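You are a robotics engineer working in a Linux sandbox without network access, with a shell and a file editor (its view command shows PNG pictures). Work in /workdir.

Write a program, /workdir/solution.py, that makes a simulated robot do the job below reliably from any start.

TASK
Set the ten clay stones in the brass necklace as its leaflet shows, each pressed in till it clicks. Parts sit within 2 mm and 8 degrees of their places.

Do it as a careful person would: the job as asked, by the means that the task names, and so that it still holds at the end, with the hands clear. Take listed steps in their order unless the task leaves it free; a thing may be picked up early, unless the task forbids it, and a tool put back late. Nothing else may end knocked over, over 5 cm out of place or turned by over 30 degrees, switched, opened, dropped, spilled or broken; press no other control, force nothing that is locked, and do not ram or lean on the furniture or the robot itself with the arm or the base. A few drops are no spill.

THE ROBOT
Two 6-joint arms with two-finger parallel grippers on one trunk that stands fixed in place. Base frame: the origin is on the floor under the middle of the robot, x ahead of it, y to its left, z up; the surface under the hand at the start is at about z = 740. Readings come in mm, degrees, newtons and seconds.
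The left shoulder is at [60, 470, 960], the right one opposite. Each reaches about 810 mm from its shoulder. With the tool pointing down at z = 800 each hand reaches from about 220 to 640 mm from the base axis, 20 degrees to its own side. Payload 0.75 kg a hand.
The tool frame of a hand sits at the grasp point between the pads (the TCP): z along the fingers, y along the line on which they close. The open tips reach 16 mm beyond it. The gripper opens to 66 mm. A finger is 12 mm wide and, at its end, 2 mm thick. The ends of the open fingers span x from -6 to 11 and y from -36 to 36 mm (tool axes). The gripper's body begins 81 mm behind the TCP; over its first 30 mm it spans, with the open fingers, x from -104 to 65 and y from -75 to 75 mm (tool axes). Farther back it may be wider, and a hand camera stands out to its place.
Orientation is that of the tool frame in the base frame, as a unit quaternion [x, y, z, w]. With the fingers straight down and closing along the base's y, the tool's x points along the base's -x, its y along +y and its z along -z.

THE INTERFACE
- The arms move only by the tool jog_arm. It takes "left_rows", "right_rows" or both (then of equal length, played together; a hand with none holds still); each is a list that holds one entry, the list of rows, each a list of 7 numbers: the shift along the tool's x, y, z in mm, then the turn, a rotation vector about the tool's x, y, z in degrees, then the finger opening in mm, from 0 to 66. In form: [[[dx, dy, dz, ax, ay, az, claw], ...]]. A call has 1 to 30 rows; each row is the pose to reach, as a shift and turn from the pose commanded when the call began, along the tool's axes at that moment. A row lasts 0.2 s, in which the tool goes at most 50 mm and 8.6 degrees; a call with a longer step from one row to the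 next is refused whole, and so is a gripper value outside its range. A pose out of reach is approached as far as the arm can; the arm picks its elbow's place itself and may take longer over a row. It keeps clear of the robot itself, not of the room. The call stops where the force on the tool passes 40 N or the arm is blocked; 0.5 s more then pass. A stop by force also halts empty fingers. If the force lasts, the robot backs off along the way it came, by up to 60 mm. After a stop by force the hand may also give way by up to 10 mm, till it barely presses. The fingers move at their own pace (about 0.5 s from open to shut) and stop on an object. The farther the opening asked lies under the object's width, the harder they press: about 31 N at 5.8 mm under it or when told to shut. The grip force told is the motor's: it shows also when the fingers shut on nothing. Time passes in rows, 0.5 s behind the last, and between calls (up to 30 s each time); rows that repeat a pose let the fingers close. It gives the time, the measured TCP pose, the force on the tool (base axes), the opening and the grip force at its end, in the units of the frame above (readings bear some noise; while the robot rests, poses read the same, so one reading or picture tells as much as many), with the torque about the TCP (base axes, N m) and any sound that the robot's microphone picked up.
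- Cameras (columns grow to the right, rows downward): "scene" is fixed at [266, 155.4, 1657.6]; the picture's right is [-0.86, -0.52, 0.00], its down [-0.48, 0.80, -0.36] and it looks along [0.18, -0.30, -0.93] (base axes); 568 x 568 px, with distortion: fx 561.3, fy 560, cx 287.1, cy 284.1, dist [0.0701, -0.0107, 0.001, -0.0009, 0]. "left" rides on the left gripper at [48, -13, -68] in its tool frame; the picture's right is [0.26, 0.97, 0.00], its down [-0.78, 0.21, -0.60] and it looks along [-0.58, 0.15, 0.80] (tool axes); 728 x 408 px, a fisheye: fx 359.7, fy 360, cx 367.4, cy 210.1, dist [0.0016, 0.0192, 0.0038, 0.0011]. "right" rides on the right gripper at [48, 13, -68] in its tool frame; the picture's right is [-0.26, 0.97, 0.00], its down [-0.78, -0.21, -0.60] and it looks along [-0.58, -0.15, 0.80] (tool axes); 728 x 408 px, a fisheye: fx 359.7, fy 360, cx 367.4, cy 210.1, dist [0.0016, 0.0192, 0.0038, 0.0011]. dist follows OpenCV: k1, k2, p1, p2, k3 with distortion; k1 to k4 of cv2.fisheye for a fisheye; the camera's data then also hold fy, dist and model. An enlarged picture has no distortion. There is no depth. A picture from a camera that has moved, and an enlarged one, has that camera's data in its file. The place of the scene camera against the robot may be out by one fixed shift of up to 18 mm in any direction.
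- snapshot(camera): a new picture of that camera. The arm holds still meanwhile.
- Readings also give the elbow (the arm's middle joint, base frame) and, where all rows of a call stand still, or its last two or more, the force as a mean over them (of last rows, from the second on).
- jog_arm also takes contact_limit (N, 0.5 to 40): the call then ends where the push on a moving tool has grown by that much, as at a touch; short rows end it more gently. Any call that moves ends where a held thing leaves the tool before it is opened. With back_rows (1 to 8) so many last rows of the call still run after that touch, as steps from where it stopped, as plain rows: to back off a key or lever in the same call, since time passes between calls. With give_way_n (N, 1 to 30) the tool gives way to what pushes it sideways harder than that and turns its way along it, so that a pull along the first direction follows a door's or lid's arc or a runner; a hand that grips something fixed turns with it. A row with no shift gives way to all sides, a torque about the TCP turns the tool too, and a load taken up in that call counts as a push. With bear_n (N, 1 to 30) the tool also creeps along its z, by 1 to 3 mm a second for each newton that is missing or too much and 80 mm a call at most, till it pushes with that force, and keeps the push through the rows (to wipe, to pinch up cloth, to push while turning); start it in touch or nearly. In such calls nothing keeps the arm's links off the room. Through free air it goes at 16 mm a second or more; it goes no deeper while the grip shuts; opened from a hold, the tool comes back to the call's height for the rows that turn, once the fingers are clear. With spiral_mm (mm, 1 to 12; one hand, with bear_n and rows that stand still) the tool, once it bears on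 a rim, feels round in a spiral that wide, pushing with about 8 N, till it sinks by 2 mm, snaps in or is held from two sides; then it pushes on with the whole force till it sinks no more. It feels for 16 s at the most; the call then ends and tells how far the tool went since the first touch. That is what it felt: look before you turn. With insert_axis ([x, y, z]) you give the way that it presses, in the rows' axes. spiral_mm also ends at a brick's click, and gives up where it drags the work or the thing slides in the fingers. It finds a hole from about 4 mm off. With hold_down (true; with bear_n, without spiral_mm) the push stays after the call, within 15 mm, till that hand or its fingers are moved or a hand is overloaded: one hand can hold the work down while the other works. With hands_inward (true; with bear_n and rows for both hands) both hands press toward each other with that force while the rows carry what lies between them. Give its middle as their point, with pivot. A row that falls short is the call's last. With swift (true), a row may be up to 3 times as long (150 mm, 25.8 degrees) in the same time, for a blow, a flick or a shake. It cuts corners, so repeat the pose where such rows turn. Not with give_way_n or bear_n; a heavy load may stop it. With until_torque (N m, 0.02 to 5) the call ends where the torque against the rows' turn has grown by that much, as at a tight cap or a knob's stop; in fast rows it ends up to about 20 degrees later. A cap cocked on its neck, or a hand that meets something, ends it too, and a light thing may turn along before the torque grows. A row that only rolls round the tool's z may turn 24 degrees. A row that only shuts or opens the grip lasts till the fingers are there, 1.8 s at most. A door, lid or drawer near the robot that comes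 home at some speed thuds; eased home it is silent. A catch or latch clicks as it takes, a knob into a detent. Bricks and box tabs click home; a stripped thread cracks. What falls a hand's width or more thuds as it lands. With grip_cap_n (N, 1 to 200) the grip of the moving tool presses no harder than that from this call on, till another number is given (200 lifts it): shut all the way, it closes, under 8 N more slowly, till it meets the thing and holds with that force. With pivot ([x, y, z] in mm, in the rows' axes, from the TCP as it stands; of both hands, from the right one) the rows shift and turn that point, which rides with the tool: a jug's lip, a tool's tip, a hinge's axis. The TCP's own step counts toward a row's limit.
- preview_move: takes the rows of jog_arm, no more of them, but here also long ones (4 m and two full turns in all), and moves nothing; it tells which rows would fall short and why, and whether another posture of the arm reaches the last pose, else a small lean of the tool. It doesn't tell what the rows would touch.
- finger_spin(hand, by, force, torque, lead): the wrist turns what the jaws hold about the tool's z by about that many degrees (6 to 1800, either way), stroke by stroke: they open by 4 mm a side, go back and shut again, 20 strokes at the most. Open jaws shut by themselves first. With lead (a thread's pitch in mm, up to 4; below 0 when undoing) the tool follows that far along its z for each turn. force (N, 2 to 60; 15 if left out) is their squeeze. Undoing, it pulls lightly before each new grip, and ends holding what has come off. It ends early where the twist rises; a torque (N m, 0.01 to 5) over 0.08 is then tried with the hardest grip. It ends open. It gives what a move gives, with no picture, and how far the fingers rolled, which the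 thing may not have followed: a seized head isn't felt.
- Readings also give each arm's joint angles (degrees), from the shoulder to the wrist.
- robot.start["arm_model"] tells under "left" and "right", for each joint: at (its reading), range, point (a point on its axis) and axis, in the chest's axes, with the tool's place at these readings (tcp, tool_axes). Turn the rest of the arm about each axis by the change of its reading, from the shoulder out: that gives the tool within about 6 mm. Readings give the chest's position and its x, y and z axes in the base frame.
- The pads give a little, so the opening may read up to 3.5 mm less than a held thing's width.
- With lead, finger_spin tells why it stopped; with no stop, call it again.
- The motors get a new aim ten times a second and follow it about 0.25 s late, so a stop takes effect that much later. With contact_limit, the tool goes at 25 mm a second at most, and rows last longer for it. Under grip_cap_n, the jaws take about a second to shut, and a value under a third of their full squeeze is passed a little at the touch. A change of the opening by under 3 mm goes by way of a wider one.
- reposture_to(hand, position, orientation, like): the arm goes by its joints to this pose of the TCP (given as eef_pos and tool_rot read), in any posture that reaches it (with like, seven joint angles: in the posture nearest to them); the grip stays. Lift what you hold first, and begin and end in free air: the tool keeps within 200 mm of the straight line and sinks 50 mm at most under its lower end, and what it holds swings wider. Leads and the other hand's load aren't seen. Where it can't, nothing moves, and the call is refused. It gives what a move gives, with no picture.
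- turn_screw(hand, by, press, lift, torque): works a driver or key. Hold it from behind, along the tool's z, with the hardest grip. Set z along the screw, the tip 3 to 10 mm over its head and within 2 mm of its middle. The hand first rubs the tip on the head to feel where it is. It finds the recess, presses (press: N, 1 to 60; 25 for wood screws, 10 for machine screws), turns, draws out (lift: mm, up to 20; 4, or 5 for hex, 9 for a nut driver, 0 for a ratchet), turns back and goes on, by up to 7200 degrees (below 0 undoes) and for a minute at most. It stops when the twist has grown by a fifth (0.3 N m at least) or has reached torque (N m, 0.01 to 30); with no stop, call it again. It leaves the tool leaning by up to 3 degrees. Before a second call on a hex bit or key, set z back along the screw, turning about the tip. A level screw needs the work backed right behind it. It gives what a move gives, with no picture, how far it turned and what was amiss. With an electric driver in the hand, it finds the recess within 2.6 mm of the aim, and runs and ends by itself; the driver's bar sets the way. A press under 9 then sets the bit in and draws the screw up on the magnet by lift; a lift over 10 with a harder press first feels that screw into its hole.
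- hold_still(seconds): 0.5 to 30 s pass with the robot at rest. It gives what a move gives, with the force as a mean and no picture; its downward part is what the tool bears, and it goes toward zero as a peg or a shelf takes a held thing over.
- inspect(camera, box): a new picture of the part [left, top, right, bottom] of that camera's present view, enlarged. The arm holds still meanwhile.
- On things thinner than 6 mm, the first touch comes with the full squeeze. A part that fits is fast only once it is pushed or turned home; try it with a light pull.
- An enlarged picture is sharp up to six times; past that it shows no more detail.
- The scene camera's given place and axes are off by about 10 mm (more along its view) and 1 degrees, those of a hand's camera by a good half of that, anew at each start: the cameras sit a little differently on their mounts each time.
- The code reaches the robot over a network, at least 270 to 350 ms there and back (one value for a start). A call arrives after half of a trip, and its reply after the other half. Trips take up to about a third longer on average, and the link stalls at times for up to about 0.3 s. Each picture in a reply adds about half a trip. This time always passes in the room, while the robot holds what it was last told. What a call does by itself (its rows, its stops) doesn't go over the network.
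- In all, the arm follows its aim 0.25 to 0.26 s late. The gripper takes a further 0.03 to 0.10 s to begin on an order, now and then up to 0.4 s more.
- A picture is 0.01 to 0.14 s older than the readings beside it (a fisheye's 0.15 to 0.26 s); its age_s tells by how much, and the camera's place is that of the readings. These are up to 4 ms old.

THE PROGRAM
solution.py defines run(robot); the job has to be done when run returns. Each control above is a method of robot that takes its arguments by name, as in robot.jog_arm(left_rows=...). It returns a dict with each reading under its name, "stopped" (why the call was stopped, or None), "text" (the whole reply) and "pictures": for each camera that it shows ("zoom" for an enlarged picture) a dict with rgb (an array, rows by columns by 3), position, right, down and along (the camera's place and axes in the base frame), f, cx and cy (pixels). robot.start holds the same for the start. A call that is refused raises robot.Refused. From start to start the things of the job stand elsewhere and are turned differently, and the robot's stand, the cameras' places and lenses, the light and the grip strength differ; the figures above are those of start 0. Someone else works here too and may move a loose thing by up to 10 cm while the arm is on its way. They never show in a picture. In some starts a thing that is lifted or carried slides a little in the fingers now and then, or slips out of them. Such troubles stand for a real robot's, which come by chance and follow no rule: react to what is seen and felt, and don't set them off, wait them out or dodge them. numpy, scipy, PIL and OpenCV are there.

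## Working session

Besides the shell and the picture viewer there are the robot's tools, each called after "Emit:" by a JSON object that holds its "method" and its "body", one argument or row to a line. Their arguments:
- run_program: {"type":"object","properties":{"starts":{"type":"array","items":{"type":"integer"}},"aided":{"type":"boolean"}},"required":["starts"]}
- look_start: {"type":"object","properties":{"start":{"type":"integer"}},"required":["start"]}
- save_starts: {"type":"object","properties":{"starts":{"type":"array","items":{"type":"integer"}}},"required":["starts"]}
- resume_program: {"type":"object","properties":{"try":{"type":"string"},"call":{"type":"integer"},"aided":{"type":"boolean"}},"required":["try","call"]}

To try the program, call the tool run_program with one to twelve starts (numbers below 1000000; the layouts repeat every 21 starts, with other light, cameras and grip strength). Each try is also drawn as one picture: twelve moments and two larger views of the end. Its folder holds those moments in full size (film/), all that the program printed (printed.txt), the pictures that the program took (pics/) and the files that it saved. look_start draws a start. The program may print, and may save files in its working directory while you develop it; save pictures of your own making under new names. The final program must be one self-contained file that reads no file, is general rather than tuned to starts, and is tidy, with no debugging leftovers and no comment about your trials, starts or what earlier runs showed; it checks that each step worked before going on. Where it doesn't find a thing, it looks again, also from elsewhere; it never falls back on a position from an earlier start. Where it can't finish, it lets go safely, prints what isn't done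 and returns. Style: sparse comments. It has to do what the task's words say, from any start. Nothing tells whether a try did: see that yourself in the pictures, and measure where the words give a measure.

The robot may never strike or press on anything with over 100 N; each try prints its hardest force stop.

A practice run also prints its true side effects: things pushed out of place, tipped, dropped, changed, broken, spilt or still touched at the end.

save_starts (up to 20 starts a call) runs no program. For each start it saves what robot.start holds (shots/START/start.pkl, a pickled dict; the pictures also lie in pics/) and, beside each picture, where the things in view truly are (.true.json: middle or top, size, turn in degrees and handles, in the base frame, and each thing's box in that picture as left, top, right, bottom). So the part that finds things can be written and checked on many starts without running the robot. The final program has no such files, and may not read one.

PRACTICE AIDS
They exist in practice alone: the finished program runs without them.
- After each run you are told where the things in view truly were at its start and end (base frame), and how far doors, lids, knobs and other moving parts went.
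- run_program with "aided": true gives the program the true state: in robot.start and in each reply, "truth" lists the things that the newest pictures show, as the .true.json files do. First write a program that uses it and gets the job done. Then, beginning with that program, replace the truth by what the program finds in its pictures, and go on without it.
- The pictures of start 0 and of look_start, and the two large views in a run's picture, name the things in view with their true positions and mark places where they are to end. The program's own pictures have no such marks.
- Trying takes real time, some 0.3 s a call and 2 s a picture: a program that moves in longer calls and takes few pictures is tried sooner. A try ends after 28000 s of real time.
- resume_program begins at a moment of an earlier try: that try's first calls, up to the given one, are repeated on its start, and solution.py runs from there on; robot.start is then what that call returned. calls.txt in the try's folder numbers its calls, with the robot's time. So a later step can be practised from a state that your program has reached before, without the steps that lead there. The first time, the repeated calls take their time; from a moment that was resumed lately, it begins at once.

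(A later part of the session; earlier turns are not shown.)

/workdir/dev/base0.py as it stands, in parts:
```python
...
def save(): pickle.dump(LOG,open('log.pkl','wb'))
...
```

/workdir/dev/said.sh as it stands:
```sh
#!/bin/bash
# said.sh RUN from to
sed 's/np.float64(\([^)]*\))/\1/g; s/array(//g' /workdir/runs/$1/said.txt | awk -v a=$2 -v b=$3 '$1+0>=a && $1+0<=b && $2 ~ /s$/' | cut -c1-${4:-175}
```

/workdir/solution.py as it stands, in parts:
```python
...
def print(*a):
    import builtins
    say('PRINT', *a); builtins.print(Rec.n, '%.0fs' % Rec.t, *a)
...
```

```bash
cd /workdir && cat parts/70_bench.py
```

```text
PAD_EDGE = resample(*[PAD_HALF * np.array([(1, 1), (-1, 1), (-1, -1), (1, -1)])] * 2, 200)
BRASS = np.vstack([RING] + [cup for cup, _ in CUPS])
SURVEY = ((-90, 225), (100, 225))
WIDER_SURVEY = ((-160, 70), (160, 70), (0, 40), (-170, 200), (170, 200), (0, 200), (-120, 330), (120, 330), (0, 330))
SPARE_STANDS = ((340, 30), (340, -30), (260, 60), (260, -60), (380, 0))


class Stone:
    def __init__(self, kind, pose):
        self.kind, self.pose = kind, pose
        self.jammed, self.grip_lift, self.bad_yaws = False, 0.0, []

    @property
    def place(self):
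        return apply(self.pose, self.kind.middle)

    def seen_at(self, pose):
        turn = yaw_of(self.pose) - yaw_of(pose)
        self.pose = pose @ level(0, 0, 0, turn - wrap(turn, self.kind.period))


class Bench:
    """What is known about the things on the table, and the looking that keeps it up to date."""

    def __init__(self, robot):
        self.clicks = []
        self.arms = [Arm(robot, side, self.clicks) for side in ('left', 'right')]
        self.necklace = Necklace(self.arms)
        self.pad, self.loose, self.last_place, self.busy = None, [], {}, self.arms[1]

    def park(self):
        self.busy.travel(tool_pose((300, 430 * self.busy.sign, 900), -20 * self.busy.sign), PAD + 90)

    def use(self, arm):
        if self.busy is not arm:
            self.park()
        self.busy = arm
        return arm

    def prepare(self):
        """Calibrates both arms on their fingers and on the necklace, and looks for the stones."""
        for arm in self.arms:
            self.use(arm)
            for shift in (0, 50, -50):
                arm.travel(tool_pose((370 + shift, 290 * arm.sign - 65, 880), -10 * arm.sign + shift))
                if arm.find_mount():
                    break
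            else:
                raise Trouble(f'the {arm.side} fingers were not found in their camera')
            self.find_necklace(((305, 0), (210, -40), (210, 45)))
            if self.pad is None:
                self.pad = self.necklace.pose
            self.survey([(x, y * arm.sign) for x, y in SURVEY], lambda: len(self.loose) >= len(SETTINGS), arms=[arm])

    def view_necklace(self, distance, turn, held=None):
        """Looks for the necklace from a stand, past the body of a held stone. Gives the view and the fit."""
        arm = self.busy
        arm.travel(vantage([arm], self.necklace.pose[:3, 3], distance, turn)[1])
        view = arm.look()
        fit = self.necklace.measure(view, held, search=True)
        say('necklace', arm.side, fit and (fit.matched, round(fit.share, 2)), self.necklace.place)  #dev
        if fit:
            self.necklace.learn(view, fit)
            for each in self.arms:
                each.fence, each.midline = (self.necklace.pose if self.pad is None else self.pad)[:2, 3] + (132, 0)
        return view, fit

    def find_necklace(self, stands, held=None):
        """Measures the necklace from as many stands (distance, turn) as given, with more stands to spare."""
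        wanted = len(stands)
        for stand in stands + SPARE_STANDS:
            wanted -= bool(self.view_necklace(*stand, held)[1])
            if not wanted:
                return
        raise Trouble('the necklace was not found')

    def is_set(self, kind, pose):
        place = (inv(self.necklace.pose) @ pose)[:2, 3]
        return any(SETTINGS[index][0] is kind and norm(place - spot[:2, 3]) < kind.radius
                   for index, spot in self.necklace.filled.items())

    def note_stones(self, view, centre, half):
        """Enters the loose stones that the view shows around a place in the list, and gives them."""
        ground, seen = Ground(view, centre, half, TABLE + 6), []
        for kind in KINDS:
            if all(index in self.necklace.filled for index in settings_for(kind)):
                continue
            for pose in ground.stones(kind, self.pad, self.necklace.pose):
                if self.is_set(kind, pose):
                    continue
                known = [stone for stone in self.loose
                         if stone.kind is kind and norm((stone.pose - pose)[:2, 3]) < kind.radius + 6]
                if not known:
                    known = [Stone(kind, pose)]
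                    self.loose += known
                known[0].seen_at(pose)
                seen.append(known[0])
        self.loose = [stone for stone in self.loose if stone in seen or all(
            norm((stone.place - other.place)[:2]) > 0.6 * (stone.kind.radius + other.kind.radius) for other in seen)]
        say('stones', [(s.kind.name[:5], *np.r_[s.pose[:3, 3], yaw_of(s.pose), tilt_of(s.pose)].round(1).tolist()) for s in seen])  #dev
        return seen

    def forget(self, stone):
        self.loose.remove(stone)
        self.last_place[stone.kind] = stone.place

    def survey(self, places, done, distance=280, turn=0.0, arms=None):
        """Looks at places, given against the pad, until done."""
        for place in places:
            if done():
                break
            point = apply(self.pad, (*place, TABLE - PAD))
            arm, pose = vantage(arms or self.arms, point, distance, turn, self.busy)
            self.use(arm).opening = 62.0
            arm.travel(pose)
            self.note_stones(arm.look(), point, 0.82 * distance)

    def stones(self, kind, wanted):
        """The loose stones of a kind. Where too few are known, it looks for more, first where one was lost."""
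        def known():
            return [stone for stone in self.loose if stone.kind is kind]

        def enough():
            return len(known()) >= wanted
        places = np.array([(x, y * side) for side in (1, -1) for x, y in SURVEY + WIDER_SURVEY], float)
        if kind in self.last_place:
            lost = apply(inv(self.pad), self.last_place.pop(kind))[:2]
            for distance, turn in ((190, 0), (280, 0), (190, 60), (190, -60)):
                self.survey([lost], enough, distance, turn)
            places = places[np.argsort(norm(places - lost, axis=1))]
        self.survey(places, enough)
        self.survey(places, known, turn=60.0)
        return known()

    def obstacles(self, stone, height):
        """Outline points of what the fingers could meet when they hold the stone with its underside at a height."""
        necklace = self.necklace.pose
        bodies = [(each.kind, each.pose) for each in self.loose if each is not stone]
        bodies += [(SETTINGS[index][0], necklace @ spot) for index, spot in self.necklace.filled.items()]
        points = [apply(pose, lift(kind.outline[::10], 0)) for kind, pose in bodies]
        if height < PAD - 4:
            points.append(apply(self.pad, lift(PAD_EDGE, 0)))
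        elif height < PAD + 0.8:
            points.append(apply(necklace, BRASS))
        return np.vstack(points + [np.zeros((0, 3))])[:, :2]
```

```bash
cd /workdir && cat parts/80_job.py; cat build.sh dev/harness.py dev/drop.py
```

```text
RESTS = ((-88, 66), (-88, -66), (30, 0))
ATTEMPTS = 8
FIRM_PUSH = 21.0


def clearance(room, most):
    """How far each finger stands off a stone that has so much room beside it."""
    return float(np.clip((room - 4) / 1.6, 2.5, most))


class Setter:
    """Carries one stone after the other to its setting and presses it in."""

    def __init__(self, bench):
        self.bench, self.necklace = bench, bench.necklace
        self.stone, self.hop, self.held, self.grip_width, self.clarity = None, None, None, 0.0, 0.0
        self.heard = 0

    @property
    def arm(self):
        return self.bench.busy

    def stop(self, stone, pose, setting=None):
        return Stop(self.bench.arms, stone.kind, pose, self.bench.obstacles(stone, pose[2, 3]), setting)

    def rests(self, stone):
        """Free places on the pad, where the stone can be put down and gripped anew."""
        taken = self.bench.obstacles(stone, PAD)
        poses = [self.bench.pad @ level(x, y, 0) for x, y in RESTS]
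        return [self.stop(stone, pose) for pose in poses if norm(taken - pose[:2, 3], axis=1).min() > stone.kind.radius + 2]

    def route(self, stone, index):
        """The stone's first hop toward the setting."""
        start, goal = self.stop(stone, stone.pose), self.stop(stone, self.necklace.pose @ seat(index), index)
        for yaw in stone.bad_yaws:
            start.costs += 8 * (abs(wrap(yaw_of(stone.pose) + YAWS - yaw)) < 40)[:, None]
        return plan(self.bench.arms, stone.kind, start, goal, self.rests(stone))

    def against_seat(self, stone, index):
        return inv(self.necklace.pose @ seat(index)) @ stone.pose

    def in_cup(self, stone, index):
        offset = self.against_seat(stone, index)
        return (norm(offset[:2, 3]) < 2 and offset[2, 3] < 3.8 and tilt_of(offset) < 12
                and abs(wrap(yaw_of(offset), stone.kind.period)) < (5 if stone.kind.petal_length else 9))

    def choose(self, indices):
        """The stone and the setting to do next, among the settings of one step."""
        kind = SETTINGS[indices[0]][0]
        stones = self.bench.stones(kind, len(indices))
        if not stones:
            raise Lost(f'no {kind.name} stone was found')
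        for stone in stones:
            for index in indices:
                if norm(self.against_seat(stone, index)[:2, 3]) < 2 * kind.radius:
                    return stone, index
        hops = [[self.route(stone, index) for index in indices] for stone in stones]
        costs = np.array([[hop.cost for hop in row] for row in hops])
        row, column = min(zip(*linear_sum_assignment(costs)),
                          key=lambda pair: (hops[pair[0]][pair[1]].arm is not self.arm, costs[pair]))
        return stones[row], indices[column]

    def lose(self, stone, reason):
        self.bench.forget(stone)
        raise Trouble(f'the {stone.kind.name} stone {reason}')

    def hover(self, stone, index, height):
        """Brings the hand that suits the stone's way above it."""
        hop = self.hop = self.route(stone, index)
        say('hop', stone.kind.name, index, hop.arm.side, 'cost %.1f' % hop.cost, hop.grip, hop.pitch, hop.turn, hop.stop.setting)  #dev
        if hop.cost >= BLOCKED:
            self.lose(stone, 'is out of reach')
        self.bench.use(hop.arm).opening = 50.0
        self.arm.travel(raised(hop.grasp(stone.pose), height))

    def approach(self, stone, index):
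        """Looks at the stone from close above, until the plan for it stands."""
        for _ in range(4):
            before = stone.pose
            self.hover(stone, index, 38)
            if stone not in self.bench.note_stones(self.arm.look(), stone.place, 110):
                self.lose(stone, 'is not where it was')
            room = self.stop(stone, stone.pose).room[self.hop.grip // 9]
            if (norm((stone.pose - before)[:2, 3]) < 8 and abs(wrap(yaw_of(stone.pose) - yaw_of(before))) < 12
                    and room > min(self.hop.start.room[self.hop.grip // 9] - 3, 14)):
                break
        return room

    def pick(self, stone, room):
        arm, kind, hop = self.arm, stone.kind, self.hop
        width = kind.width(hop.grip)
        arm.opening = width + 2 * clearance(room, 9)
        arm.move(raised(hop.grasp(stone.pose), 1.5))
        covariance = spread(3, 3, 1, 0.3, 0.3, 4) if tilt_of(stone.pose) < 4 else spread(3, 3, 2, 5, 5, 5)
        height = 0.0
        for tries in range(6):
            view, was_high = arm.look(NARROW), height > 6
            behind = inv(view.camera) @ self.necklace.pose if off_pad(self.bench.pad, stone.place) < 0 else None
            fit = fit_stone(view, kind, [inv(view.camera) @ stone.pose], covariance, 3, behind, colour=0.1)
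            if not fit:
                guesses = [inv(view.camera) @ frame(shift) @ stone.pose for shift in lift(4 * compass(6), 0)]
                fit = fit_stone(view, kind, guesses, covariance, 3, behind, share=0.7)
            if not fit:
                self.lose(stone, 'is not between the fingers')
            seen = on_floor(view.camera, fit.pose, self.bench.pad, self.necklace.pose)
            goal = raised(hop.grasp(view.camera @ seen), stone.grip_lift)
            miss = unscrew(inv(goal) @ arm.pose)
            height = arm.pose[2, 3] - goal[2, 3]
            say('pick', fit.matched, round(fit.share, 2), fit.change, 'miss', miss, 'h %.1f' % height)  #dev
            there = (-1.7 - 0.2 * tries < height < 1.0 + 0.2 * tries and abs(miss[0]) < 1.7 + 0.25 * tries
                     and abs(miss[1]) < 2.5 and abs(miss[5]) < 4.6)
            if there or was_high and height > 6:
                break
            arm.nudge(goal, (4, 0, 16), free=height < 6)
        stone.bad_yaws.append(yaw_of(stone.pose) + hop.grip)
        if not there:
            raise Trouble(f'the fingers did not get round the {kind.name} stone')
        arm.grip(0)
        say('width', arm.width, width)  #dev
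        if not width - 4.5 < arm.width < width + 2:
            raise Trouble(f'the grip on the {kind.name} stone failed')
        in_hand = arm.mount @ seen
        across = apply(in_hand, lift(kind.outline, 5))[:, 1]
        self.held = inv(arm.mount) @ frame((0, -(across.min() + across.max()) / 2, 0)) @ in_hand
        self.stone, self.grip_width = stone, arm.width
        stone.bad_yaws.pop()

    def holding(self):
        return self.held is not None and self.arm.width > self.grip_width - 4

    def carry(self, spot):
        """Holds the stone above a spot, given against the necklace."""
        goal = self.necklace.pose @ raised(spot, 24) @ inv(self.arm.mount @ self.held)
        self.arm.travel(goal, goal[2, 3])

    def see_held(self, view, afresh):
        """Measures the stone in the fingers afresh, or follows it only where it has slid."""
        kind, behind = self.stone.kind, inv(view.camera) @ self.necklace.pose
        if not self.holding():
            raise Trouble(f'the {kind.name} stone has left the fingers')
        place = (inv(behind) @ self.held)[:3, 3]
        at_rim = over_cup(place[:2]) and place[2] < RIM + 4 and not kind.petal_length
        fit = fit_stone(view, kind, [self.held], spread(0.8, 0.8, 0.6, 1, 1, 2), 1.5, behind, colour=0, least=15)
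        if not at_rim and (not fit or fit.share < (0.85 if afresh else self.clarity - 0.1)):
            guesses = tipped([self.held], 12) + [self.held @ frame(shift) for shift in 2.5 * np.vstack([np.eye(3), -np.eye(3)])]
            fit = better(fit, fit_stone(view, kind, guesses, spread(2, 2, 2, 5, 5, 5), 3, behind, colour=0))
        say('held', fit and (fit.matched, round(fit.share, 2), unscrew(inv(self.held) @ fit.pose)))  #dev
        if afresh:
            self.held, self.clarity = (fit.pose, fit.share) if fit else (self.held, 0.8)
        elif fit and fit.share > self.clarity - (0.04 if at_rim else 0.1) and norm(apply(fit.pose - self.held, kind.body), axis=1).max() > 1:
            say('SLID')  #dev
            self.held = fit.pose

    def sight(self, spot, afresh=False, free=True):
        """The held stone's pose against a spot of the necklace. None where the necklace is not seen."""
        view = self.arm.look(MIDDLE)
        self.see_held(view, afresh)
        fit = self.necklace.measure(view, apply(self.held, self.stone.kind.body))
        if not fit:
            return None
        if free:
            self.necklace.learn(view, fit)
        offset = inv(fit.pose @ spot) @ self.held
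        say('rel', unscrew(offset), 'neck', fit.matched, round(fit.share, 2), fit.change)  #dev
        return offset

    def steer(self, offset, height, free=True):
        arm = self.arm
        in_hand = arm.mount @ self.held
        arm.nudge(arm.pose @ in_hand @ inv(offset) @ frame((0, 0, height)) @ inv(in_hand), in_hand[:3, 3], free)

    def enter(self, spot):
        """Lines the held stone up over the cup and lowers it. True once it is inside the rim."""
        heard, offset = len(self.bench.clicks), self.sight(spot, afresh=True)
        for tries in range(8):
            if offset is None or offset[2, 3] < 4.2 or len(self.bench.clicks) > heard:
                break
            if offset[2, 3] < 10.5 and norm(offset[:2, 3]) < 0.65 + 0.13 * tries and norm(unscrew(offset)[3:]) < 2 + 0.3 * tries:
                break
            self.steer(offset, np.clip(offset[2, 3], 7, 8.5), free=offset[2, 3] > 5.5)
            offset = self.sight(spot, free=offset[2, 3] > 5.5)
        for _ in range(4):
            if self.bench.clicks[heard:][-1:] == ['snap']:
                return True
            if offset is None or norm(offset[:2, 3]) > 4:
                return False
            if offset[2, 3] < (4.2 if norm(offset[:2, 3]) < 1.1 else 3.6):
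                return True
            self.steer(offset, 2.3, free=False)
            offset = self.sight(spot, free=False)
        return offset is not None and offset[2, 3] < 5.5 and norm(offset[:2, 3]) < (1.5 if offset[2, 3] < 4.6 else 1.1)

    def insert(self, spot):
        self.carry(spot)
        for _ in range(2):
            if self.enter(spot):
                return
            self.arm.move(raised(self.arm.pose, 12))
            self.necklace.loosen(1, 0.7)
            if not self.necklace.found:
                self.necklace.loosen(60, 15)
                self.bench.find_necklace(((280, 0),), apply(self.held, self.stone.kind.body))
                self.carry(spot)
        self.stone.grip_lift = 1.2 - self.stone.grip_lift
        raise Trouble(f'the {self.stone.kind.name} stone did not enter its setting')

    def release(self):
        arm, stone, hop = self.arm, self.stone, self.hop
        stone.pose, stone.jammed = arm.pose @ arm.mount @ self.held, False
        self.held = None
        arm.grip(stone.kind.width(hop.grip) + 2 * clearance(hop.stop.room[(hop.turn + hop.grip) // 9 % len(YAWS)], 7))
        arm.move(raised(arm.pose, 16))

    def set_down(self):
        """Puts the held stone on the table or the pad, where its hop ends."""
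        target = self.hop.stop.pose @ level(0, 0, 0, self.hop.turn)
        self.carry(inv(self.necklace.pose) @ target)
        for tries in range(5):
            view = self.arm.look(NARROW)
            self.see_held(view, not tries and self.clarity == 0)
            offset = inv(target) @ view.camera @ self.held
            say('down', unscrew(offset))  #dev
            if offset[2, 3] < 1.5:
                break
            self.steer(offset, 0, free=False)
        self.release()
        self.stone.pose = target

    def examine(self, stone, index):
        """Looks at a stone that lies at its setting. Gives the seat's pose as this arm sees it."""
        kind = stone.kind
        self.necklace.loosen(1, 0.7)
        view = self.arm.look(MIDDLE)
        guess = inv(view.camera) @ stone.pose
        necklace = self.necklace.measure(view, apply(guess, kind.body))
        if not necklace:
            raise Trouble('the setting was not seen')
        self.necklace.learn(view, necklace)
        turn = yaw_of(self.against_seat(stone, index))
        spot = necklace.pose @ seat(index, turn - wrap(turn, kind.period))
        mask = self.necklace.mask(view, necklace.pose, index)
        fit = fit_stone(view, kind, [spot @ frame((0, 0, z)) for z in (0.5, 2)], spread(0.5, 0.5, 1.2, 2, 2, 2), 1.5, necklace.pose, mask)
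        if not fit or fit.share < 0.85:
            fit = better(fit, fit_stone(view, kind, tipped([guess], 12), spread(2, 2, 2, 5, 5, 5), 3, necklace.pose, mask))
        say('seated', fit and (fit.matched, round(fit.share, 2), unscrew(inv(spot) @ fit.pose)), 'neck', necklace.matched, round(necklace.share, 2), necklace.change)  #dev
        if not fit:
            self.lose(stone, 'is not at its setting')
        stone.pose = self.necklace.pose @ inv(necklace.pose) @ fit.pose
        if not self.in_cup(stone, index):
            raise Trouble(f'the {kind.name} stone lies askew on its setting')
        return view.camera @ spot

    def press(self, stone, index):
        """Presses on the stone with the closed fingertips until it clicks."""
        arm, clicks = self.arm, self.bench.clicks
        top = apply(self.examine(stone, index), stone.kind.middle + (0, 0, STONE_HEIGHT))
        tip = np.array([3.65 - 4.9 * np.clip(arm.pose[2, 0] / 0.05, -1, 1), 0, 16])
        heard = len(clicks)
        arm.grip(0)
        arm.nudge(frame(top - apply(arm.pose, tip)) @ arm.pose, tip, free=False)
        for force in (8, 5, 5, 5, 5, 5, 5, 5):
            arm.lean(force, tip)
            say('press', force, arm.reply[arm.side + '_wrist_force'], apply(arm.pose, tip) - top)  #dev
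            firm = arm.push > FIRM_PUSH
            if firm or clicks[self.heard:][-1:] == ['snap']:
                break
        arm.move(raised(arm.pose, 20))
        self.necklace.loosen(1, 0.7)
        if clicks[heard:][-1:] != ['snap']:
            arm.grip(44)
            self.examine(stone, index)
            stone.jammed = firm and self.against_seat(stone, index)[2, 3] > 1.4
            if clicks[self.heard:][-1:] != ['snap'] and (stone.jammed or not firm):
                raise Trouble(f'the {stone.kind.name} stone did not click')
        turn = yaw_of(self.against_seat(stone, index))
        self.necklace.filled[index] = seat(index, turn if stone.kind.petal_length else 0)
        self.bench.loose.remove(stone)
        say('SET', index, clicks[self.heard:])  #dev
        self.heard = len(clicks)

    def set_stone(self, stone, index):
        if self.in_cup(stone, index) and not stone.jammed:
            self.hover(stone, index, 18)
            return self.press(stone, index)
        for _ in range(4):
            self.clarity = 0.0
            self.pick(stone, self.approach(stone, index))
            if self.hop.stop.setting is not None:
                self.insert(level(*SETTINGS[index][1:], 0, self.hop.turn))
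                self.release()
                return self.press(stone, index)
            self.set_down()
        raise Trouble(f'the {stone.kind.name} stone could not be turned for its setting')

    def clear_hand(self):
        """Puts down a stone that is still held, notes where a lost one fell, and lifts the open hand."""
        arm, stone, hop = self.arm, self.stone, self.hop
        if self.holding():
            arm.move(raised(arm.pose, 15))
            stops = [hop.start] if hop.start.pose[2, 3] < PAD - 6 else self.rests(stone) or [hop.start]
            self.hop = hop.redirected(self.bench.arms, stops)
            return self.set_down()
        if self.held is not None:
            stone.pose, self.held = arm.pose @ arm.mount @ self.held, None
            self.bench.forget(stone)
        elif arm.opening == 0 and arm.width > 3:
            arm.grip(min(arm.width + 8, 66))
        arm.move(raised(arm.pose, 30))

    def do_step(self, kind):
        failures, troubled = 0, False
        while indices := [index for index in settings_for(kind) if index not in self.necklace.filled]:
            try:
                if troubled:
                    self.clear_hand()
                if not self.necklace.found:
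                    self.arm.opening = 62.0
                    self.necklace.loosen(60, 15)
                    self.bench.find_necklace(((300, 0), (210, 40)))
                troubled = False
                self.set_stone(*self.choose(indices))
            except Trouble as trouble:
                failures, troubled = failures + 1, True
                if failures == ATTEMPTS or isinstance(trouble, Lost):
                    raise
                print(f'Trying again: {trouble}.')

    def review(self):
        """Looks the necklace over. Stones not seen in their places count as loose again. True if there are none."""
        filled = self.necklace.filled
        doubtful = set(filled)
        self.arm.opening = 62.0
        for stand in ((270, 0), (230, 45), (230, -45)) + SPARE_STANDS:
            view, necklace = self.bench.view_necklace(*stand)
            for index in list(doubtful) if necklace else []:
                fit = fit_stone(view, SETTINGS[index][0], [necklace.pose @ filled[index]], spread(0.5, 0.5, 0.7, 1, 1, 2), 1.5,
                                necklace.pose, self.necklace.mask(view, necklace.pose, index))
                say('review', index, fit and (fit.matched, round(fit.share, 2), fit.change))  #dev
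                if fit and norm(fit.change[:3]) < 2:
                    doubtful.remove(index)
            if not doubtful:
                break
        for index in doubtful:
            self.bench.loose.append(Stone(SETTINGS[index][0], self.necklace.pose @ filled.pop(index)))
        return not doubtful


def run(robot):
    bench = Bench(robot)
    setter = Setter(bench)
    try:
        bench.prepare()
        for _ in range(3):
            for kind in KINDS:
                setter.do_step(kind)
            if setter.review():
                break
    except (Trouble, robot.Refused) as trouble:
        print(f'Stopped: {trouble}.')
    for _ in range(3):
        try:
            setter.clear_hand()
            bench.park()
            break
        except (Trouble, robot.Refused) as trouble:
            print(f'While leaving: {trouble}.')
    missing = [kind.name for index, (kind, _, _) in enumerate(SETTINGS) if index not in bench.necklace.filled]
    print('Not set: ' + ', '.join(missing) + '.' if missing else 'All ten stones are set.')
#!/bin/bash
# build.sh [extra files...]; with no extra files the dev lines are stripped
cd /workdir
if [ $# -eq 0 ]; then cat parts/*.py | grep -v '#dev$' > solution.py; else cat parts/*.py "$@" > solution.py; fi
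(cat parts/*.py; echo 'def note(*a): pass'; echo 'def say(*a): pass') > dev/lib.py; python3 -m py_compile solution.py


# ---- development harness
import pickle, time, traceback
np.set_printoptions(suppress=True, linewidth=250, precision=2)
LOG = []
class Rec:
    n = 0; t = 0.
    def __init__(s, robot):
        s.r = robot; s.start = robot.start; s.Refused = robot.Refused; LOG.append(('start', {}, robot.start))
    def __getattr__(s, n):
        def f(**k):
            Rec.n += 1
            r = getattr(s.r, n)(**k); Rec.t = r.get('time_s', Rec.t); q = r
            if n == 'inspect':
                p = dict(r['pictures']['zoom']); p['rgb'] = cv2.imencode('.jpg', p['rgb'], [cv2.IMWRITE_JPEG_QUALITY, 97])[1]; q = dict(r, pictures={'zoom': p})
            LOG.append((n, k, q)); return r
        return f
def note(*a): LOG.append(('note', a[0], pickle.loads(pickle.dumps(a[1:]))))
SAID = []
def say(*a):
    SAID.append(' '.join(str(x) for x in (Rec.n, '%.0fs' % Rec.t) + a))
def print(*a):
    import builtins
    say('PRINT', *a); builtins.print(Rec.n, '%.0fs' % Rec.t, *a)
job = run
def run(robot):
    try: job(Rec(robot))
    finally:
        pickle.dump(LOG, open('log.pkl', 'wb')); open('said.txt', 'w').write('\n'.join(SAID) + '\n')


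# ---- injected drops
DROP = {'armed': False, 'open': None, 'done': set()}
RNG = np.random.default_rng()
_carry, _follow, _get = Setter.carry, Arm.follow, Rec.__getattr__
def carry(self, spot):
    if id(self.stone.kind) not in DROP['done'] :
        DROP['done'].add(id(self.stone.kind)); DROP['armed'] = True
    _carry(self, spot)
def follow(self, path, free=True):
    if not DROP['armed']: return _follow(self, path, free)
    DROP['armed'] = False
    k = RNG.integers(2, min(len(path), 18) + 1); DROP['open'] = self.width + 10
    _follow(self, path[:k], free); DROP['open'] = None
    self.play([]); self.play([])
    say('DROPPED at', self.pose[:3, 3], k, len(path))
    raise Trouble('injected drop')
def get(s, n):
    f = _get(s, n)
    def g(**k):
        if DROP['open'] and n == 'jog_arm':
            for row in list(k.values())[0][0][-2:]: row[6] = DROP['open']
        return f(**k)
    return g
Setter.carry, Arm.follow, Rec.__getattr__ = carry, follow, get
```

```bash
cd /workdir && dev/said.sh 019_start76 150 190 220; echo ------; dev/said.sh 019_start70 205 245 220; ls v | head -80
```

```text
150 255s held (43, 1.0, [ 0.01, -0.01, -0.01, -0.04, -0.04, -0.07]))
150 255s rel [ 0.15 -2.19  7.48  0.11  0.5   0.09] neck 176 0.8 [ 0.08 -0.09  0.68  0.15  0.05 -0.01]
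152 257s held (43, 1.0, [ 0.  , -0.01, -0.  , -0.04, -0.03, -0.02]))
152 257s rel [-0.44 -0.28  7.23  0.58  0.68  0.3 ] neck 174 0.8 [ 0.09  0.31  0.23  0.11  0.04 -0.  ]
154 259s held (42, 0.95, [ 0.03, -0.07, -0.11, -0.02, -0.07,  0.25]))
154 259s rel [ 0.06 -0.18  3.64  0.52  0.6   0.33] neck 163 0.79 [-0.    0.05  0.34  0.05  0.05 -0.01]
157 263s seated (120, 1.0, [ 0.02, -0.18,  1.92,  0.01,  0.2 ,  0.36])) neck 193 0.81 [-0.04 -0.2   0.12  0.07  0.1  -0.12]
160 267s press 8 [6.9, -6.5, 0.5] [2.45 1.21 2.88]
161 269s press 5 [12.5, -11.4, 5.6] [2.14 2.89 1.42]
162 270s press 5 [6.4, -8.1, 10.3] [2.06 3.41 1.41]
163 272s press 5 [10.6, -12.8, 14.2] [1.97 3.98 1.48]
164 273s press 5 [14.5, -16.7, 17.9] [1.71 4.84 1.1 ]
165 275s press 5 [7.5, -11.4, 26.1] [1.64 5.13 0.96]
168 278s seated (77, 1.0, [ 0.03,  0.3 ,  1.98, -0.09,  0.13,  2.64])) neck 248 0.84 [0.03 0.59 0.16 0.09 0.01 0.2 ]
168 278s PRINT Trying again: the pink square stone did not click.
169 280s hop pink square 3 left cost 2.0 90 -20 180 3
172 289s stones [('pink ', 477.8, 14.3, 753.2, -178.4, 0.0)]
174 292s pick 69 0.99 [ 0.06 -0.2   0.48 -0.   -0.04  0.49] miss [-0.76  0.12 -1.47  0.2   0.07  0.34] h 1.6
176 293s pick 97 0.81 [ 1.23 -3.89  3.46  0.2   0.01 -0.09] miss [-1.46  0.89  5.37  0.22  0.28 -0.43] h -4.5
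178 295s pick 118 0.98 [-0.31  0.18  0.56  0.02 -0.06  0.1 ] miss [ 1.89 -1.25 -3.03  0.82  1.28  0.32] h 2.2
180 297s pick 119 0.99 [-0.26 -0.02  0.59 -0.01 -0.04  0.21] miss [-3.59  3.58 -2.1  -0.28 -0.15  0.25] h 3.2
182 299s pick 90 0.75 [ 1.44 -3.8   3.37  0.19  0.05  0.29] miss [-0.86 -0.36  5.9   1.31  0.98 -0.09] h -5.3
184 301s pick 115 0.96 [-0.41 -0.18  0.58 -0.   -0.05  0.13] miss [ 2.71 -1.3  -2.33  1.33  2.22  0.04] h 1.3
185 303s width 18.0 18.999683961432623
187 304s held (69, 0.99, [-0.01, -0.62, -0.57, -0.4 , -0.55, -0.28]))
187 304s rel [-1.02 -1.78 23.16 -0.37 -0.56 -1.07] neck 213 0.93 [-1.32 -0.23 -0.36  0.03 -0.02  0.56]
189 306s held (69, 0.99, [ 0.02, -0.  , -0.  , -0.1 , -0.22, -0.25]))
189 306s rel [-0.65 -0.22  8.61  0.02 -0.96 -0.45] neck 142 0.9 [ 0.11 -0.36 -0.34  0.   -0.05  0.3 ]
------
206 350s pick 120 1.0 [-0.05 -0.24  0.49 -0.01  0.06  0.07] miss [ 1.66  0.24  1.5   0.01  0.62 -0.07] h -1.8
207 352s width 14.8 15.9987411579815
209 356s held (57, 1.0, [ 0.28, -0.22,  1.08, -0.1 , -0.14, -1.23]))
209 356s rel [-1.04 -0.02 25.83  0.29 -0.35 -1.53] neck 121 0.95 [ 0.95  1.35 -0.08 -0.03  0.17  0.24]
211 359s held (57, 1.0, [-0.05,  0.02,  0.06, -0.  ,  0.19,  0.04]))
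211 359s rel [-0.62 -1.3   6.7  -0.21 -0.16 -0.03] neck 106 0.82 [ 0.29  0.1   0.25 -0.21  0.02  0.05]
213 361s held (56, 1.0, [-0.06,  0.04,  0.08, -0.04,  0.17,  0.09]))
213 361s rel [-0.62 -0.17  4.8  -0.1   0.16  0.37] neck 111 0.8 [-0.42 -0.31  0.32 -0.19  0.01 -0.49]
215 363s held (56, 1.0, [-0.01,  0.05,  0.13,  0.11,  0.04,  0.06]))
215 363s rel [0.24 0.35 4.23 0.04 0.11 0.1 ] neck 117 0.9 [ 0.13 -0.23  0.1  -0.22 -0.05 -0.38]
217 365s held (56, 1.0, [0.  , 0.04, 0.11, 0.12, 0.01, 0.09]))
217 365s rel [ 0.75  0.66  4.08  0.1  -0.12  0.11] neck 108 0.84 [ 0.03 -0.36  0.   -0.17 -0.01 -0.35]
220 370s seated (120, 1.0, [-0.66, -0.09,  2.16, -0.81,  1.62, 10.56])) neck 163 0.95 [ 0.37 -0.24  0.35 -0.13 -0.11 -0.41]
220 370s PRINT Trying again: the teal oval stone lies askew on its setting.
221 372s hop teal oval 6 right cost 0.3 0 -4 0 6
223 374s stones [('teal ', 513.6, -113.6, 752.7, 11.3, 0.0)]
225 376s pick 73 1.0 [-0.45 -0.    1.19 -0.08  0.05 -1.23] miss [-1.68  1.34 -2.27 -0.31  0.   -1.38] h 2.4
227 378s pick 118 0.98 [-0.17  0.06  1.17 -0.1   0.06 -0.73] miss [ 2.9  -2.94  3.75  0.72  0.87  0.42] h -3.9
229 380s pick 73 1.0 [-0.47  0.04  1.22 -0.06  0.04 -1.23] miss [ 1.14 -0.14  1.81 -0.11  0.83 -0.64] h -1.9
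230 382s width 14.7 15.9987411579815
232 384s held (54, 1.0, [-0.11, -0.14, -0.31, -0.07,  0.4 ,  0.12]))
232 384s rel [ 4.45  1.16 23.91  0.17 -0.2   0.64] neck 139 0.97 [-0.77 -0.57  0.1  -0.07  0.1  -0.33]
234 386s held (54, 1.0, [ 0.04, -0.01, -0.09,  0.01,  0.17, -0.21]))
234 386s rel [-0.98 -0.37  4.81 -0.25  1.47 -0.2 ] neck 129 0.76 [-0.28 -0.32  0.5  -0.15  0.02 -0.23]
236 388s held (54, 1.0, [ 0.04, -0.02, -0.1 , -0.01,  0.19, -0.24]))
236 388s rel [ 0.21  0.21  7.13 -0.19  1.39  0.23] neck 134 0.84 [-0.06 -0.4  -0.   -0.2  -0.08 -0.32]
238 390s held (54, 1.0, [ 0.06, -0.02, -0.12,  0.07,  0.11, -0.28]))
238 390s rel [ 0.23  0.11  3.93 -0.31  1.4   0.14] neck 134 0.82 [ 0.09 -0.27  0.02 -0.18 -0.07 -0.21]
241 394s seated (73, 1.0, [-0.56,  0.04,  1.81, -0.02,  0.54,  3.85])) neck 198 0.97 [ 0.1  -0.17  0.2  -0.12 -0.14 -0.21]
244 398s    !! snap None 
244 398s press 8 [1.2, 1.1, 9.0] [1.31 1.72 0.63]
245 400s SET 6 ['snap']
a.png
b.png
sc0.png
sc1.png
```

```bash
cd /workdir && cat dev/t50.py; sed -i 's/runs\/01[0-9\[\]-]*_start/runs\/019_start/' dev/t50.py; grep -c SLID runs/019*/said.txt; grep -h "SHORT" runs/019*/said.txt | head; grep -h '!!' runs/019*/said.txt | awk '{$1="";$2="";print}' | sort | uniq -c | sort -rn | head -20
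```

```text
import glob,re,numpy as np
np.set_printoptions(suppress=True, linewidth=220, precision=2)
rows=[]
for f in sorted(glob.glob('/workdir/runs/01[3578]_*/said.txt')):
    kind=None; snapped=False; seq=[]
    for l in open(f):
        l=re.sub(r'np.float64\(([^)]*)\)',r'\1',l).replace('array(',''); w=l.split()
        if len(w)<3 or not w[0].isdigit(): continue
        if w[2]=='hop': kind=w[3]
        if '!! snap' in l: seq.append('SNAP')
        if '!! pop' in l: seq.append('POP')
        if w[2]=='seated' and 'None' not in l: seq.append('z%.2f'%float(re.search(r'\[([^\]]*)\]',l).group(1).split(',')[2]))
        if w[2]=='press':
            F=eval(re.search(r'\[[^\]]*\]',l).group(0)); d=list(map(float,re.findall(r'\[([^\]]*)\]',l)[1].split()))
            seq.append('p%s(Fz%.0f,dz%.1f)'%(w[3],F[2],d[2]))
        if w[2]=='SET':
            rows.append((f.split('/')[-2],w[0],kind,seq)); seq=[]
import collections
c=collections.Counter()
for r in rows:
    s=r[3]; key=(r[2],'nosnap' if 'SNAP' not in s else 'early' if s.index('SNAP')<min(i for i,x in enumerate(s) if x[0]=='z') else 'press'); c[key]+=1
    if 'SNAP' not in s or sum(x[0]=='p' for x in s)>1 and key[1]=='press': print(*r[:3],' '.join(s))
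print(sorted(c.items()))
runs/019_start105/said.txt:0
runs/019_start119/said.txt:0
runs/019_start43/said.txt:0
runs/019_start45/said.txt:0
runs/019_start47/said.txt:0
runs/019_start48/said.txt:0
runs/019_start70/said.txt:0
runs/019_start74/said.txt:0
runs/019_start76/said.txt:1
runs/019_start84/said.txt:1
runs/019_start91/said.txt:0
runs/019_start98/said.txt:0
    119   !! snap None
```

```bash
cd /workdir && sed -i 's/01\[3578\]_/019_/' dev/t50.py && python dev/t50.py; grep -B6 -A8 SLID runs/019_start76/said.txt runs/019_start84/said.txt | cut -c1-230
```

```text
019_start105 298 purple z1.18 p8(Fz17,dz1.1) p5(Fz23,dz0.8) z1.26
019_start119 247 yellow z1.79 p8(Fz1,dz2.8) SNAP p5(Fz7,dz1.8)
019_start76 200 pink z1.92 p8(Fz0,dz2.9) p5(Fz6,dz1.4) p5(Fz10,dz1.4) p5(Fz14,dz1.5) p5(Fz18,dz1.1) p5(Fz26,dz1.0) z1.98 SNAP z1.05 p8(Fz16,dz1.0) z1.02
019_start76 249 teal z0.70 p8(Fz14,dz0.5) p5(Fz20,dz0.2) p5(Fz23,dz-0.1) z0.68
019_start84 286 purple z1.05 p8(Fz17,dz0.0) p5(Fz17,dz0.0) p5(Fz27,dz-0.3) z1.14
[(('large', 'early'), 2), (('large', 'press'), 10), (('pink', 'early'), 3), (('pink', 'press'), 21), (('purple', 'early'), 2), (('purple', 'nosnap'), 2), (('purple', 'press'), 8), (('small', 'early'), 1), (('small', 'press'), 23), (('teal', 'nosnap'), 1), (('teal', 'press'), 23), (('yellow', 'early'), 6), (('yellow', 'press'), 18)]
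runs/019_start76/said.txt-92 172s pick 107 0.89 [ 0.21  0.62 -1.3  -0.05 -0.1   0.07] miss [-2.24 -1.7  -1.92  0.24 -0.2   0.02] h 1.9
runs/019_start76/said.txt-94 174s pick 107 0.89 [ 0.09  0.54 -1.29 -0.04 -0.11  0.09] miss [ 0.39 -0.03  0.56 -0.34  0.34 -0.04] h -0.6
runs/019_start76/said.txt-95 176s width 23.5 24.999048076604282
runs/019_start76/said.txt-97 179s held (95, np.float64(0.79), array([-0.36,  0.18, -1.66, -0.78,  0.89,  1.83]))
runs/019_start76/said.txt-97 179s rel [-2.07 -2.52 18.28 -0.95  1.6   1.87] neck 195 0.93 [-0.51 -0.01 -0.02 -0.07 -0.2   0.13]
runs/019_start76/said.txt-99 182s held (98, np.float64(0.82), array([ 0.33,  0.45, -0.82,  0.07, -0.12,  0.01]))
runs/019_start76/said.txt:99 182s SLID
runs/019_start76/said.txt-99 182s rel [ 0.65  1.42  8.17  0.51  0.4  -0.15] neck 184 0.92 [ 0.02  0.15  0.04 -0.07 -0.18 -0.04]
runs/019_start76/said.txt-101 183s held (96, np.float64(0.8), array([ 0.29,  0.33, -0.57,  0.21, -0.42, -0.09]))
runs/019_start76/said.txt-101 183s rel [ 0.72  0.66  7.52  0.3   0.46 -0.07] neck 165 0.88 [ 0.27 -0.02  0.1  -0.   -0.25 -0.1 ]
runs/019_start76/said.txt-103 185s held (97, np.float64(0.81), array([ 0.29,  0.33, -0.56,  0.21, -0.4 , -0.08]))
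runs/019_start76/said.txt-103 185s rel [ 0.42 -0.44  6.54  0.11  0.53  0.15] neck 161 0.9 [ 0.06 -0.07 -0.12 -0.05 -0.22 -0.06]
runs/019_start76/said.txt-104 187s    !! snap None 
runs/019_start76/said.txt-105 187s held (97, np.float64(0.81), array([ 0.29,  0.33, -0.58,  0.11, -0.4 , -0.08]))
runs/019_start76/said.txt-105 187s rel [-0.55 -0.81  2.52  0.13  0.73 -0.1 ] neck 151 0.89 [ 0.05  0.11 -0.14 -0.16 -0.16  0.03]
--
runs/019_start84/said.txt-187 282s pick 119 0.99 [-0.06 -0.26  0.54 -0.03  0.11 -0.15] miss [ 2.32  1.86  1.81 -0.71  0.51 -0.06] h -2.7
runs/019_start84/said.txt-189 284s pick 120 1.0 [-0.49 -0.21  0.18  0.01  0.17 -0.01] miss [-1.28 -1.35  0.11 -0.1   0.24  0.16] h 0.5
runs/019_start84/said.txt-190 286s width 15.5 16.793832247373544
runs/019_start84/said.txt-192 289s held (85, np.float64(1.0), array([-0.21,  0.07,  0.7 , -0.27,  0.34, -2.05]))
runs/019_start84/said.txt-192 289s rel [ 0.65  5.46 19.39  0.17  0.15 -1.72] neck 62 0.62 [-0.66 -0.59  0.22  0.09  0.25  0.07]
runs/019_start84/said.txt-194 291s held (82, np.float64(0.96), array([-0.43,  0.21, -0.21, -0.27, -0.27, -3.43]))
runs/019_start84/said.txt:194 291s SLID
runs/019_start84/said.txt-194 291s rel [-0.26  1.03  8.42 -0.85 -0.63 -3.69] neck 65 0.57 [-0.35 -0.27 -0.29  0.17  0.09 -0.43]
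runs/019_start84/said.txt-196 293s held (85, np.float64(1.0), array([-0.13, -0.03,  0.1 ,  0.04,  0.14, -0.84]))
runs/019_start84/said.txt-196 293s rel [ 2.53 -2.13 11.65 -0.96 -0.74 -0.52] neck 64 0.58 [-0.31  0.05  0.1   0.21  0.18 -0.17]
runs/019_start84/said.txt-198 294s held (84, np.float64(0.99), array([-0.1 , -0.02,  0.11,  0.19, -0.06, -0.84]))
runs/019_start84/said.txt-198 294s rel [-0.75 -0.8   7.99 -0.19  0.28 -0.23] neck 76 0.61 [-0.14  0.14  0.    0.23 -0.01 -0.04]
runs/019_start84/said.txt-200 296s held (81, np.float64(0.95), array([-0.13, -0.01,  0.11,  0.22,  0.29, -0.98]))
runs/019_start84/said.txt-200 296s rel [-0.8   0.05  3.76 -0.09  0.05 -0.25] neck 71 0.6 [-0.05  0.1   0.05  0.17  0.04 -0.02]
runs/019_start84/said.txt-203 300s seated (71, np.float64(0.99), array([-0.59,  0.07,  1.86, -0.32,  0.85, -0.79])) neck 134 0.83 [ 0.39 -0.06  0.33  0.06  0.22  0.1 ]
```

View /workdir/runs/019_start48/film.png

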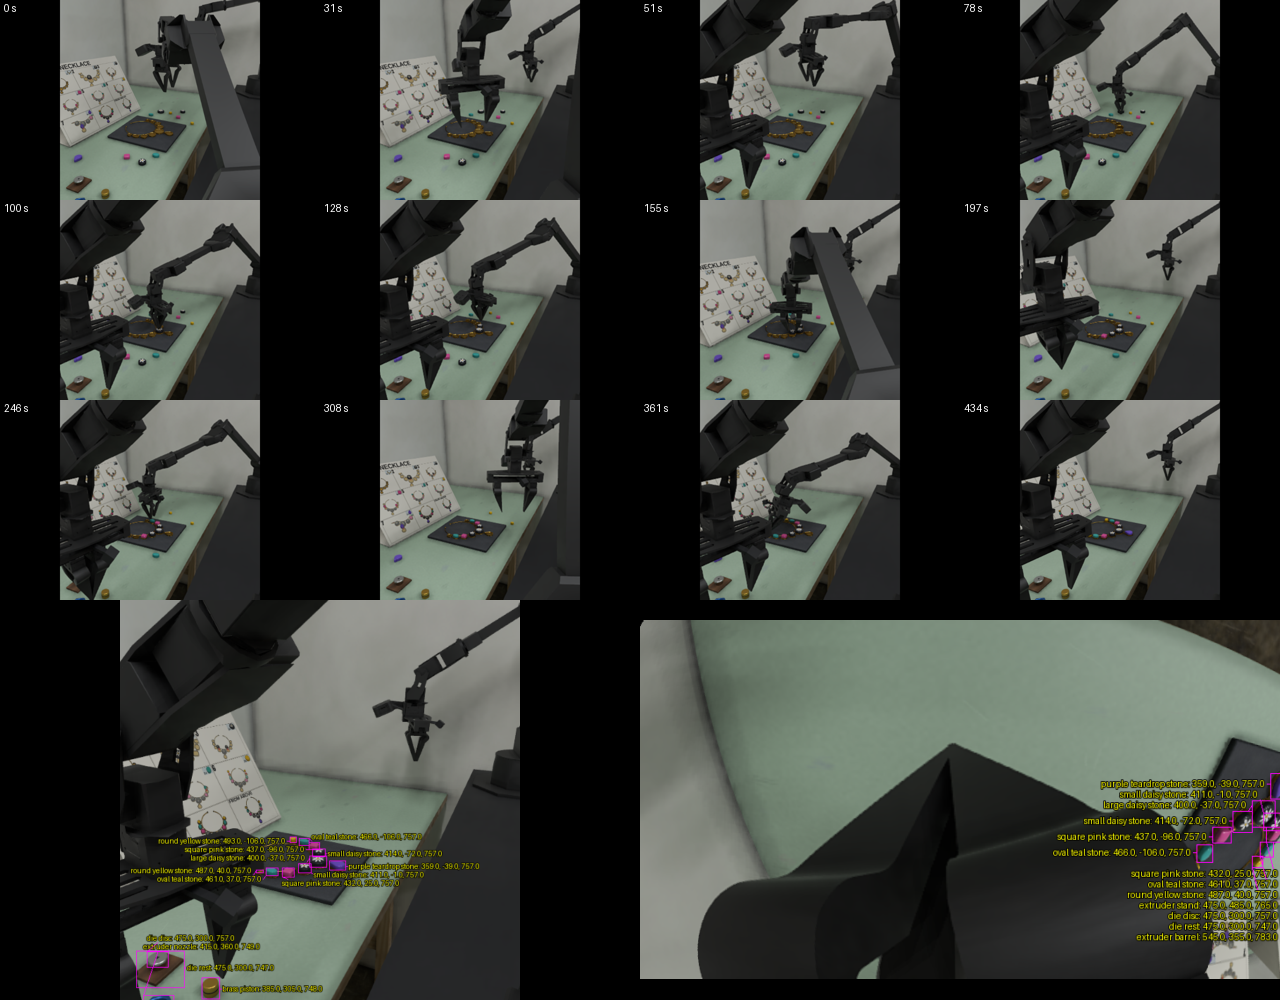

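```bash
cd /workdir && ls runs | tr '\n' ' '; ls runs/002_start1/pics | head -40; ls shots | tr '\n' ' '; ls shots/1 shots/1/pics; ls
```

```text
002_start1 003_start4 004_start4 005_start1 006_start1 007_start1 008_start16 008_start4 008_start9 009_start4 010_start4 011_start4 012_start1 012_start16 012_start19 012_start25 012_start5 012_start9 013_start0 013_start10 013_start11 013_start12 013_start13 013_start14 013_start19 013_start2 013_start3 013_start6 013_start7 013_start8 014_start19 015_start10 015_start13 015_start15 015_start17 015_start18 015_start19 015_start28 015_start32 015_start33 015_start35 015_start6 015_start8 016_start1 016_start16 016_start2 016_start4 016_start5 016_start9 017_start21 017_start22 017_start23 017_start24 017_start26 017_start27 017_start29 017_start30 017_start31 017_start34 017_start36 017_start37 018_start38 018_start39 018_start40 018_start42 018_start44 018_start46 018_start49 018_start53 018_start55 018_start56 018_start63 018_start77 019_start105 019_start119 019_start43 019_start45 019_start47 019_start48 019_start70 019_start74 019_start76 019_start84 019_start91 019_start98 000_left.json
000_left.png
000_right.json
000_right.png
000_scene.json
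000_scene.png
0 1 10 11 12 13 14 15 16 17 18 19 2 3 4 5 6 7 8 9 shots/1:
pics
start.pkl

shots/1/pics:
000_left.json
000_left.png
000_left.true.json
000_right.json
000_right.png
000_right.true.json
000_scene.json
000_scene.png
000_scene.true.json
__pycache__
build.sh
dev
mont.py
parts
parts_v0
parts_v1
pics
runs
shots
solution.py
start0
v
```

```bash
cd /workdir && ls pics | head -50; ls -la runs/002_start1 runs/003_start4 runs/003_start4/pics | head -60; grep -l -i leaflet dev/*.py
```

```text
runs/002_start1:
total 12
drwxr-xr-x  3 agent agent 4096 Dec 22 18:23 .
drwxr-xr-x 87 agent agent 4096 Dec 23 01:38 ..
drwxr-xr-x  2 agent agent 4096 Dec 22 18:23 pics

runs/003_start4:
total 684
drwxr-xr-x  4 agent agent   4096 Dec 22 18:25 .
drwxr-xr-x 87 agent agent   4096 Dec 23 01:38 ..
-rw-r--r--  1 agent agent     32 Jan  1  1970 calls.txt
drwxr-xr-x  2 agent agent   4096 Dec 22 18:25 film
-rw-r--r--  1 agent agent 668732 Jan  1  1970 film.png
drwxr-xr-x  2 agent agent   4096 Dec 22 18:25 pics
-rw-r--r--  1 agent agent   2996 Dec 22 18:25 printed.txt
-rw-r--r--  1 agent agent   1035 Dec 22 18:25 solution.py

runs/003_start4/pics:
total 1972
drwxr-xr-x 2 agent agent   4096 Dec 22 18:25 .
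drwxr-xr-x 4 agent agent   4096 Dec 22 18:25 ..
-rw-r--r-- 1 agent agent    267 Jan  1  1970 000_left.json
-rw-r--r-- 1 agent agent 361656 Jan  1  1970 000_left.png
-rw-r--r-- 1 agent agent    274 Jan  1  1970 000_right.json
-rw-r--r-- 1 agent agent 317527 Jan  1  1970 000_right.png
-rw-r--r-- 1 agent agent    273 Jan  1  1970 000_scene.json
-rw-r--r-- 1 agent agent 430482 Jan  1  1970 000_scene.png
-rw-r--r-- 1 agent agent    195 Jan  1  1970 001_zoom.json
-rw-r--r-- 1 agent agent 449936 Jan  1  1970 001_zoom.png
-rw-r--r-- 1 agent agent    198 Jan  1  1970 002_zoom.json
-rw-r--r-- 1 agent agent 421185 Jan  1  1970 002_zoom.png
dev/lib.py
dev/lib_old.py
dev/t10.py
dev/t27.py
```

```bash
cd /workdir && cat runs/003_start4/solution.py; ls runs/002_start1/pics; python - <<'E'
from PIL import Image
import glob
fs=sorted(glob.glob('runs/002_start1/pics/*zoom.png'))+sorted(glob.glob('runs/003_start4/pics/*zoom.png'))
print(fs,[Image.open(f).size for f in fs])
ims=[Image.open(f).convert('RGB') for f in fs]
W=sum(i.width for i in ims[:2]); 
o=Image.new('RGB',(1400,700*((len(ims)+1)//2)))
for k,i in enumerate(ims): o.paste(i.resize((700,700*i.height//i.width)),(700*(k%2),700*(k//2)))
o.save('v/leaf.png')
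E
```

```text
import numpy as np, pickle
from PIL import Image
def run(robot):
    print(robot.start.get('truth'))
    r=robot.inspect(camera='scene', box=[270,0,568,298])
    print(r['text']); print({k:v for k,v in r['pictures']['zoom'].items() if k!='rgb'})
    for b in ([330,20,440,130],[400,40,510,150],[470,80,568,178],[300,70,400,170],[370,100,470,200],[440,140,540,240],[290,120,390,220],[350,150,450,250],[420,180,520,280],[230,230,370,370],[235,240,305,310],[235,285,305,355],[290,275,360,345]):
        r=robot.inspect(camera='scene', box=b)
        print(r['time_s'], r['pictures']['zoom']['rgb'].shape)
    r=robot.snapshot(camera='left'); print(r['text'])
    r=robot.inspect(camera='left', box=[300,100,420,220]); print(r['text']);print({k:v for k,v in r['pictures']['zoom'].items() if k!='rgb'})
    r=robot.jog_arm(left_rows=[[[0,0,0,0,0,0,0]]*3]); print(r['text'], r['pictures'].keys(), r.keys())
    r=robot.snapshot(camera='left'); print(r['text'])
    r=robot.inspect(camera='left', box=[300,100,420,220])
    print(dir(robot))
000_left.json
000_left.png
000_right.json
000_right.png
000_scene.json
000_scene.png
['runs/003_start4/pics/001_zoom.png', 'runs/003_start4/pics/002_zoom.png'] [(568, 568), (568, 568)]
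```

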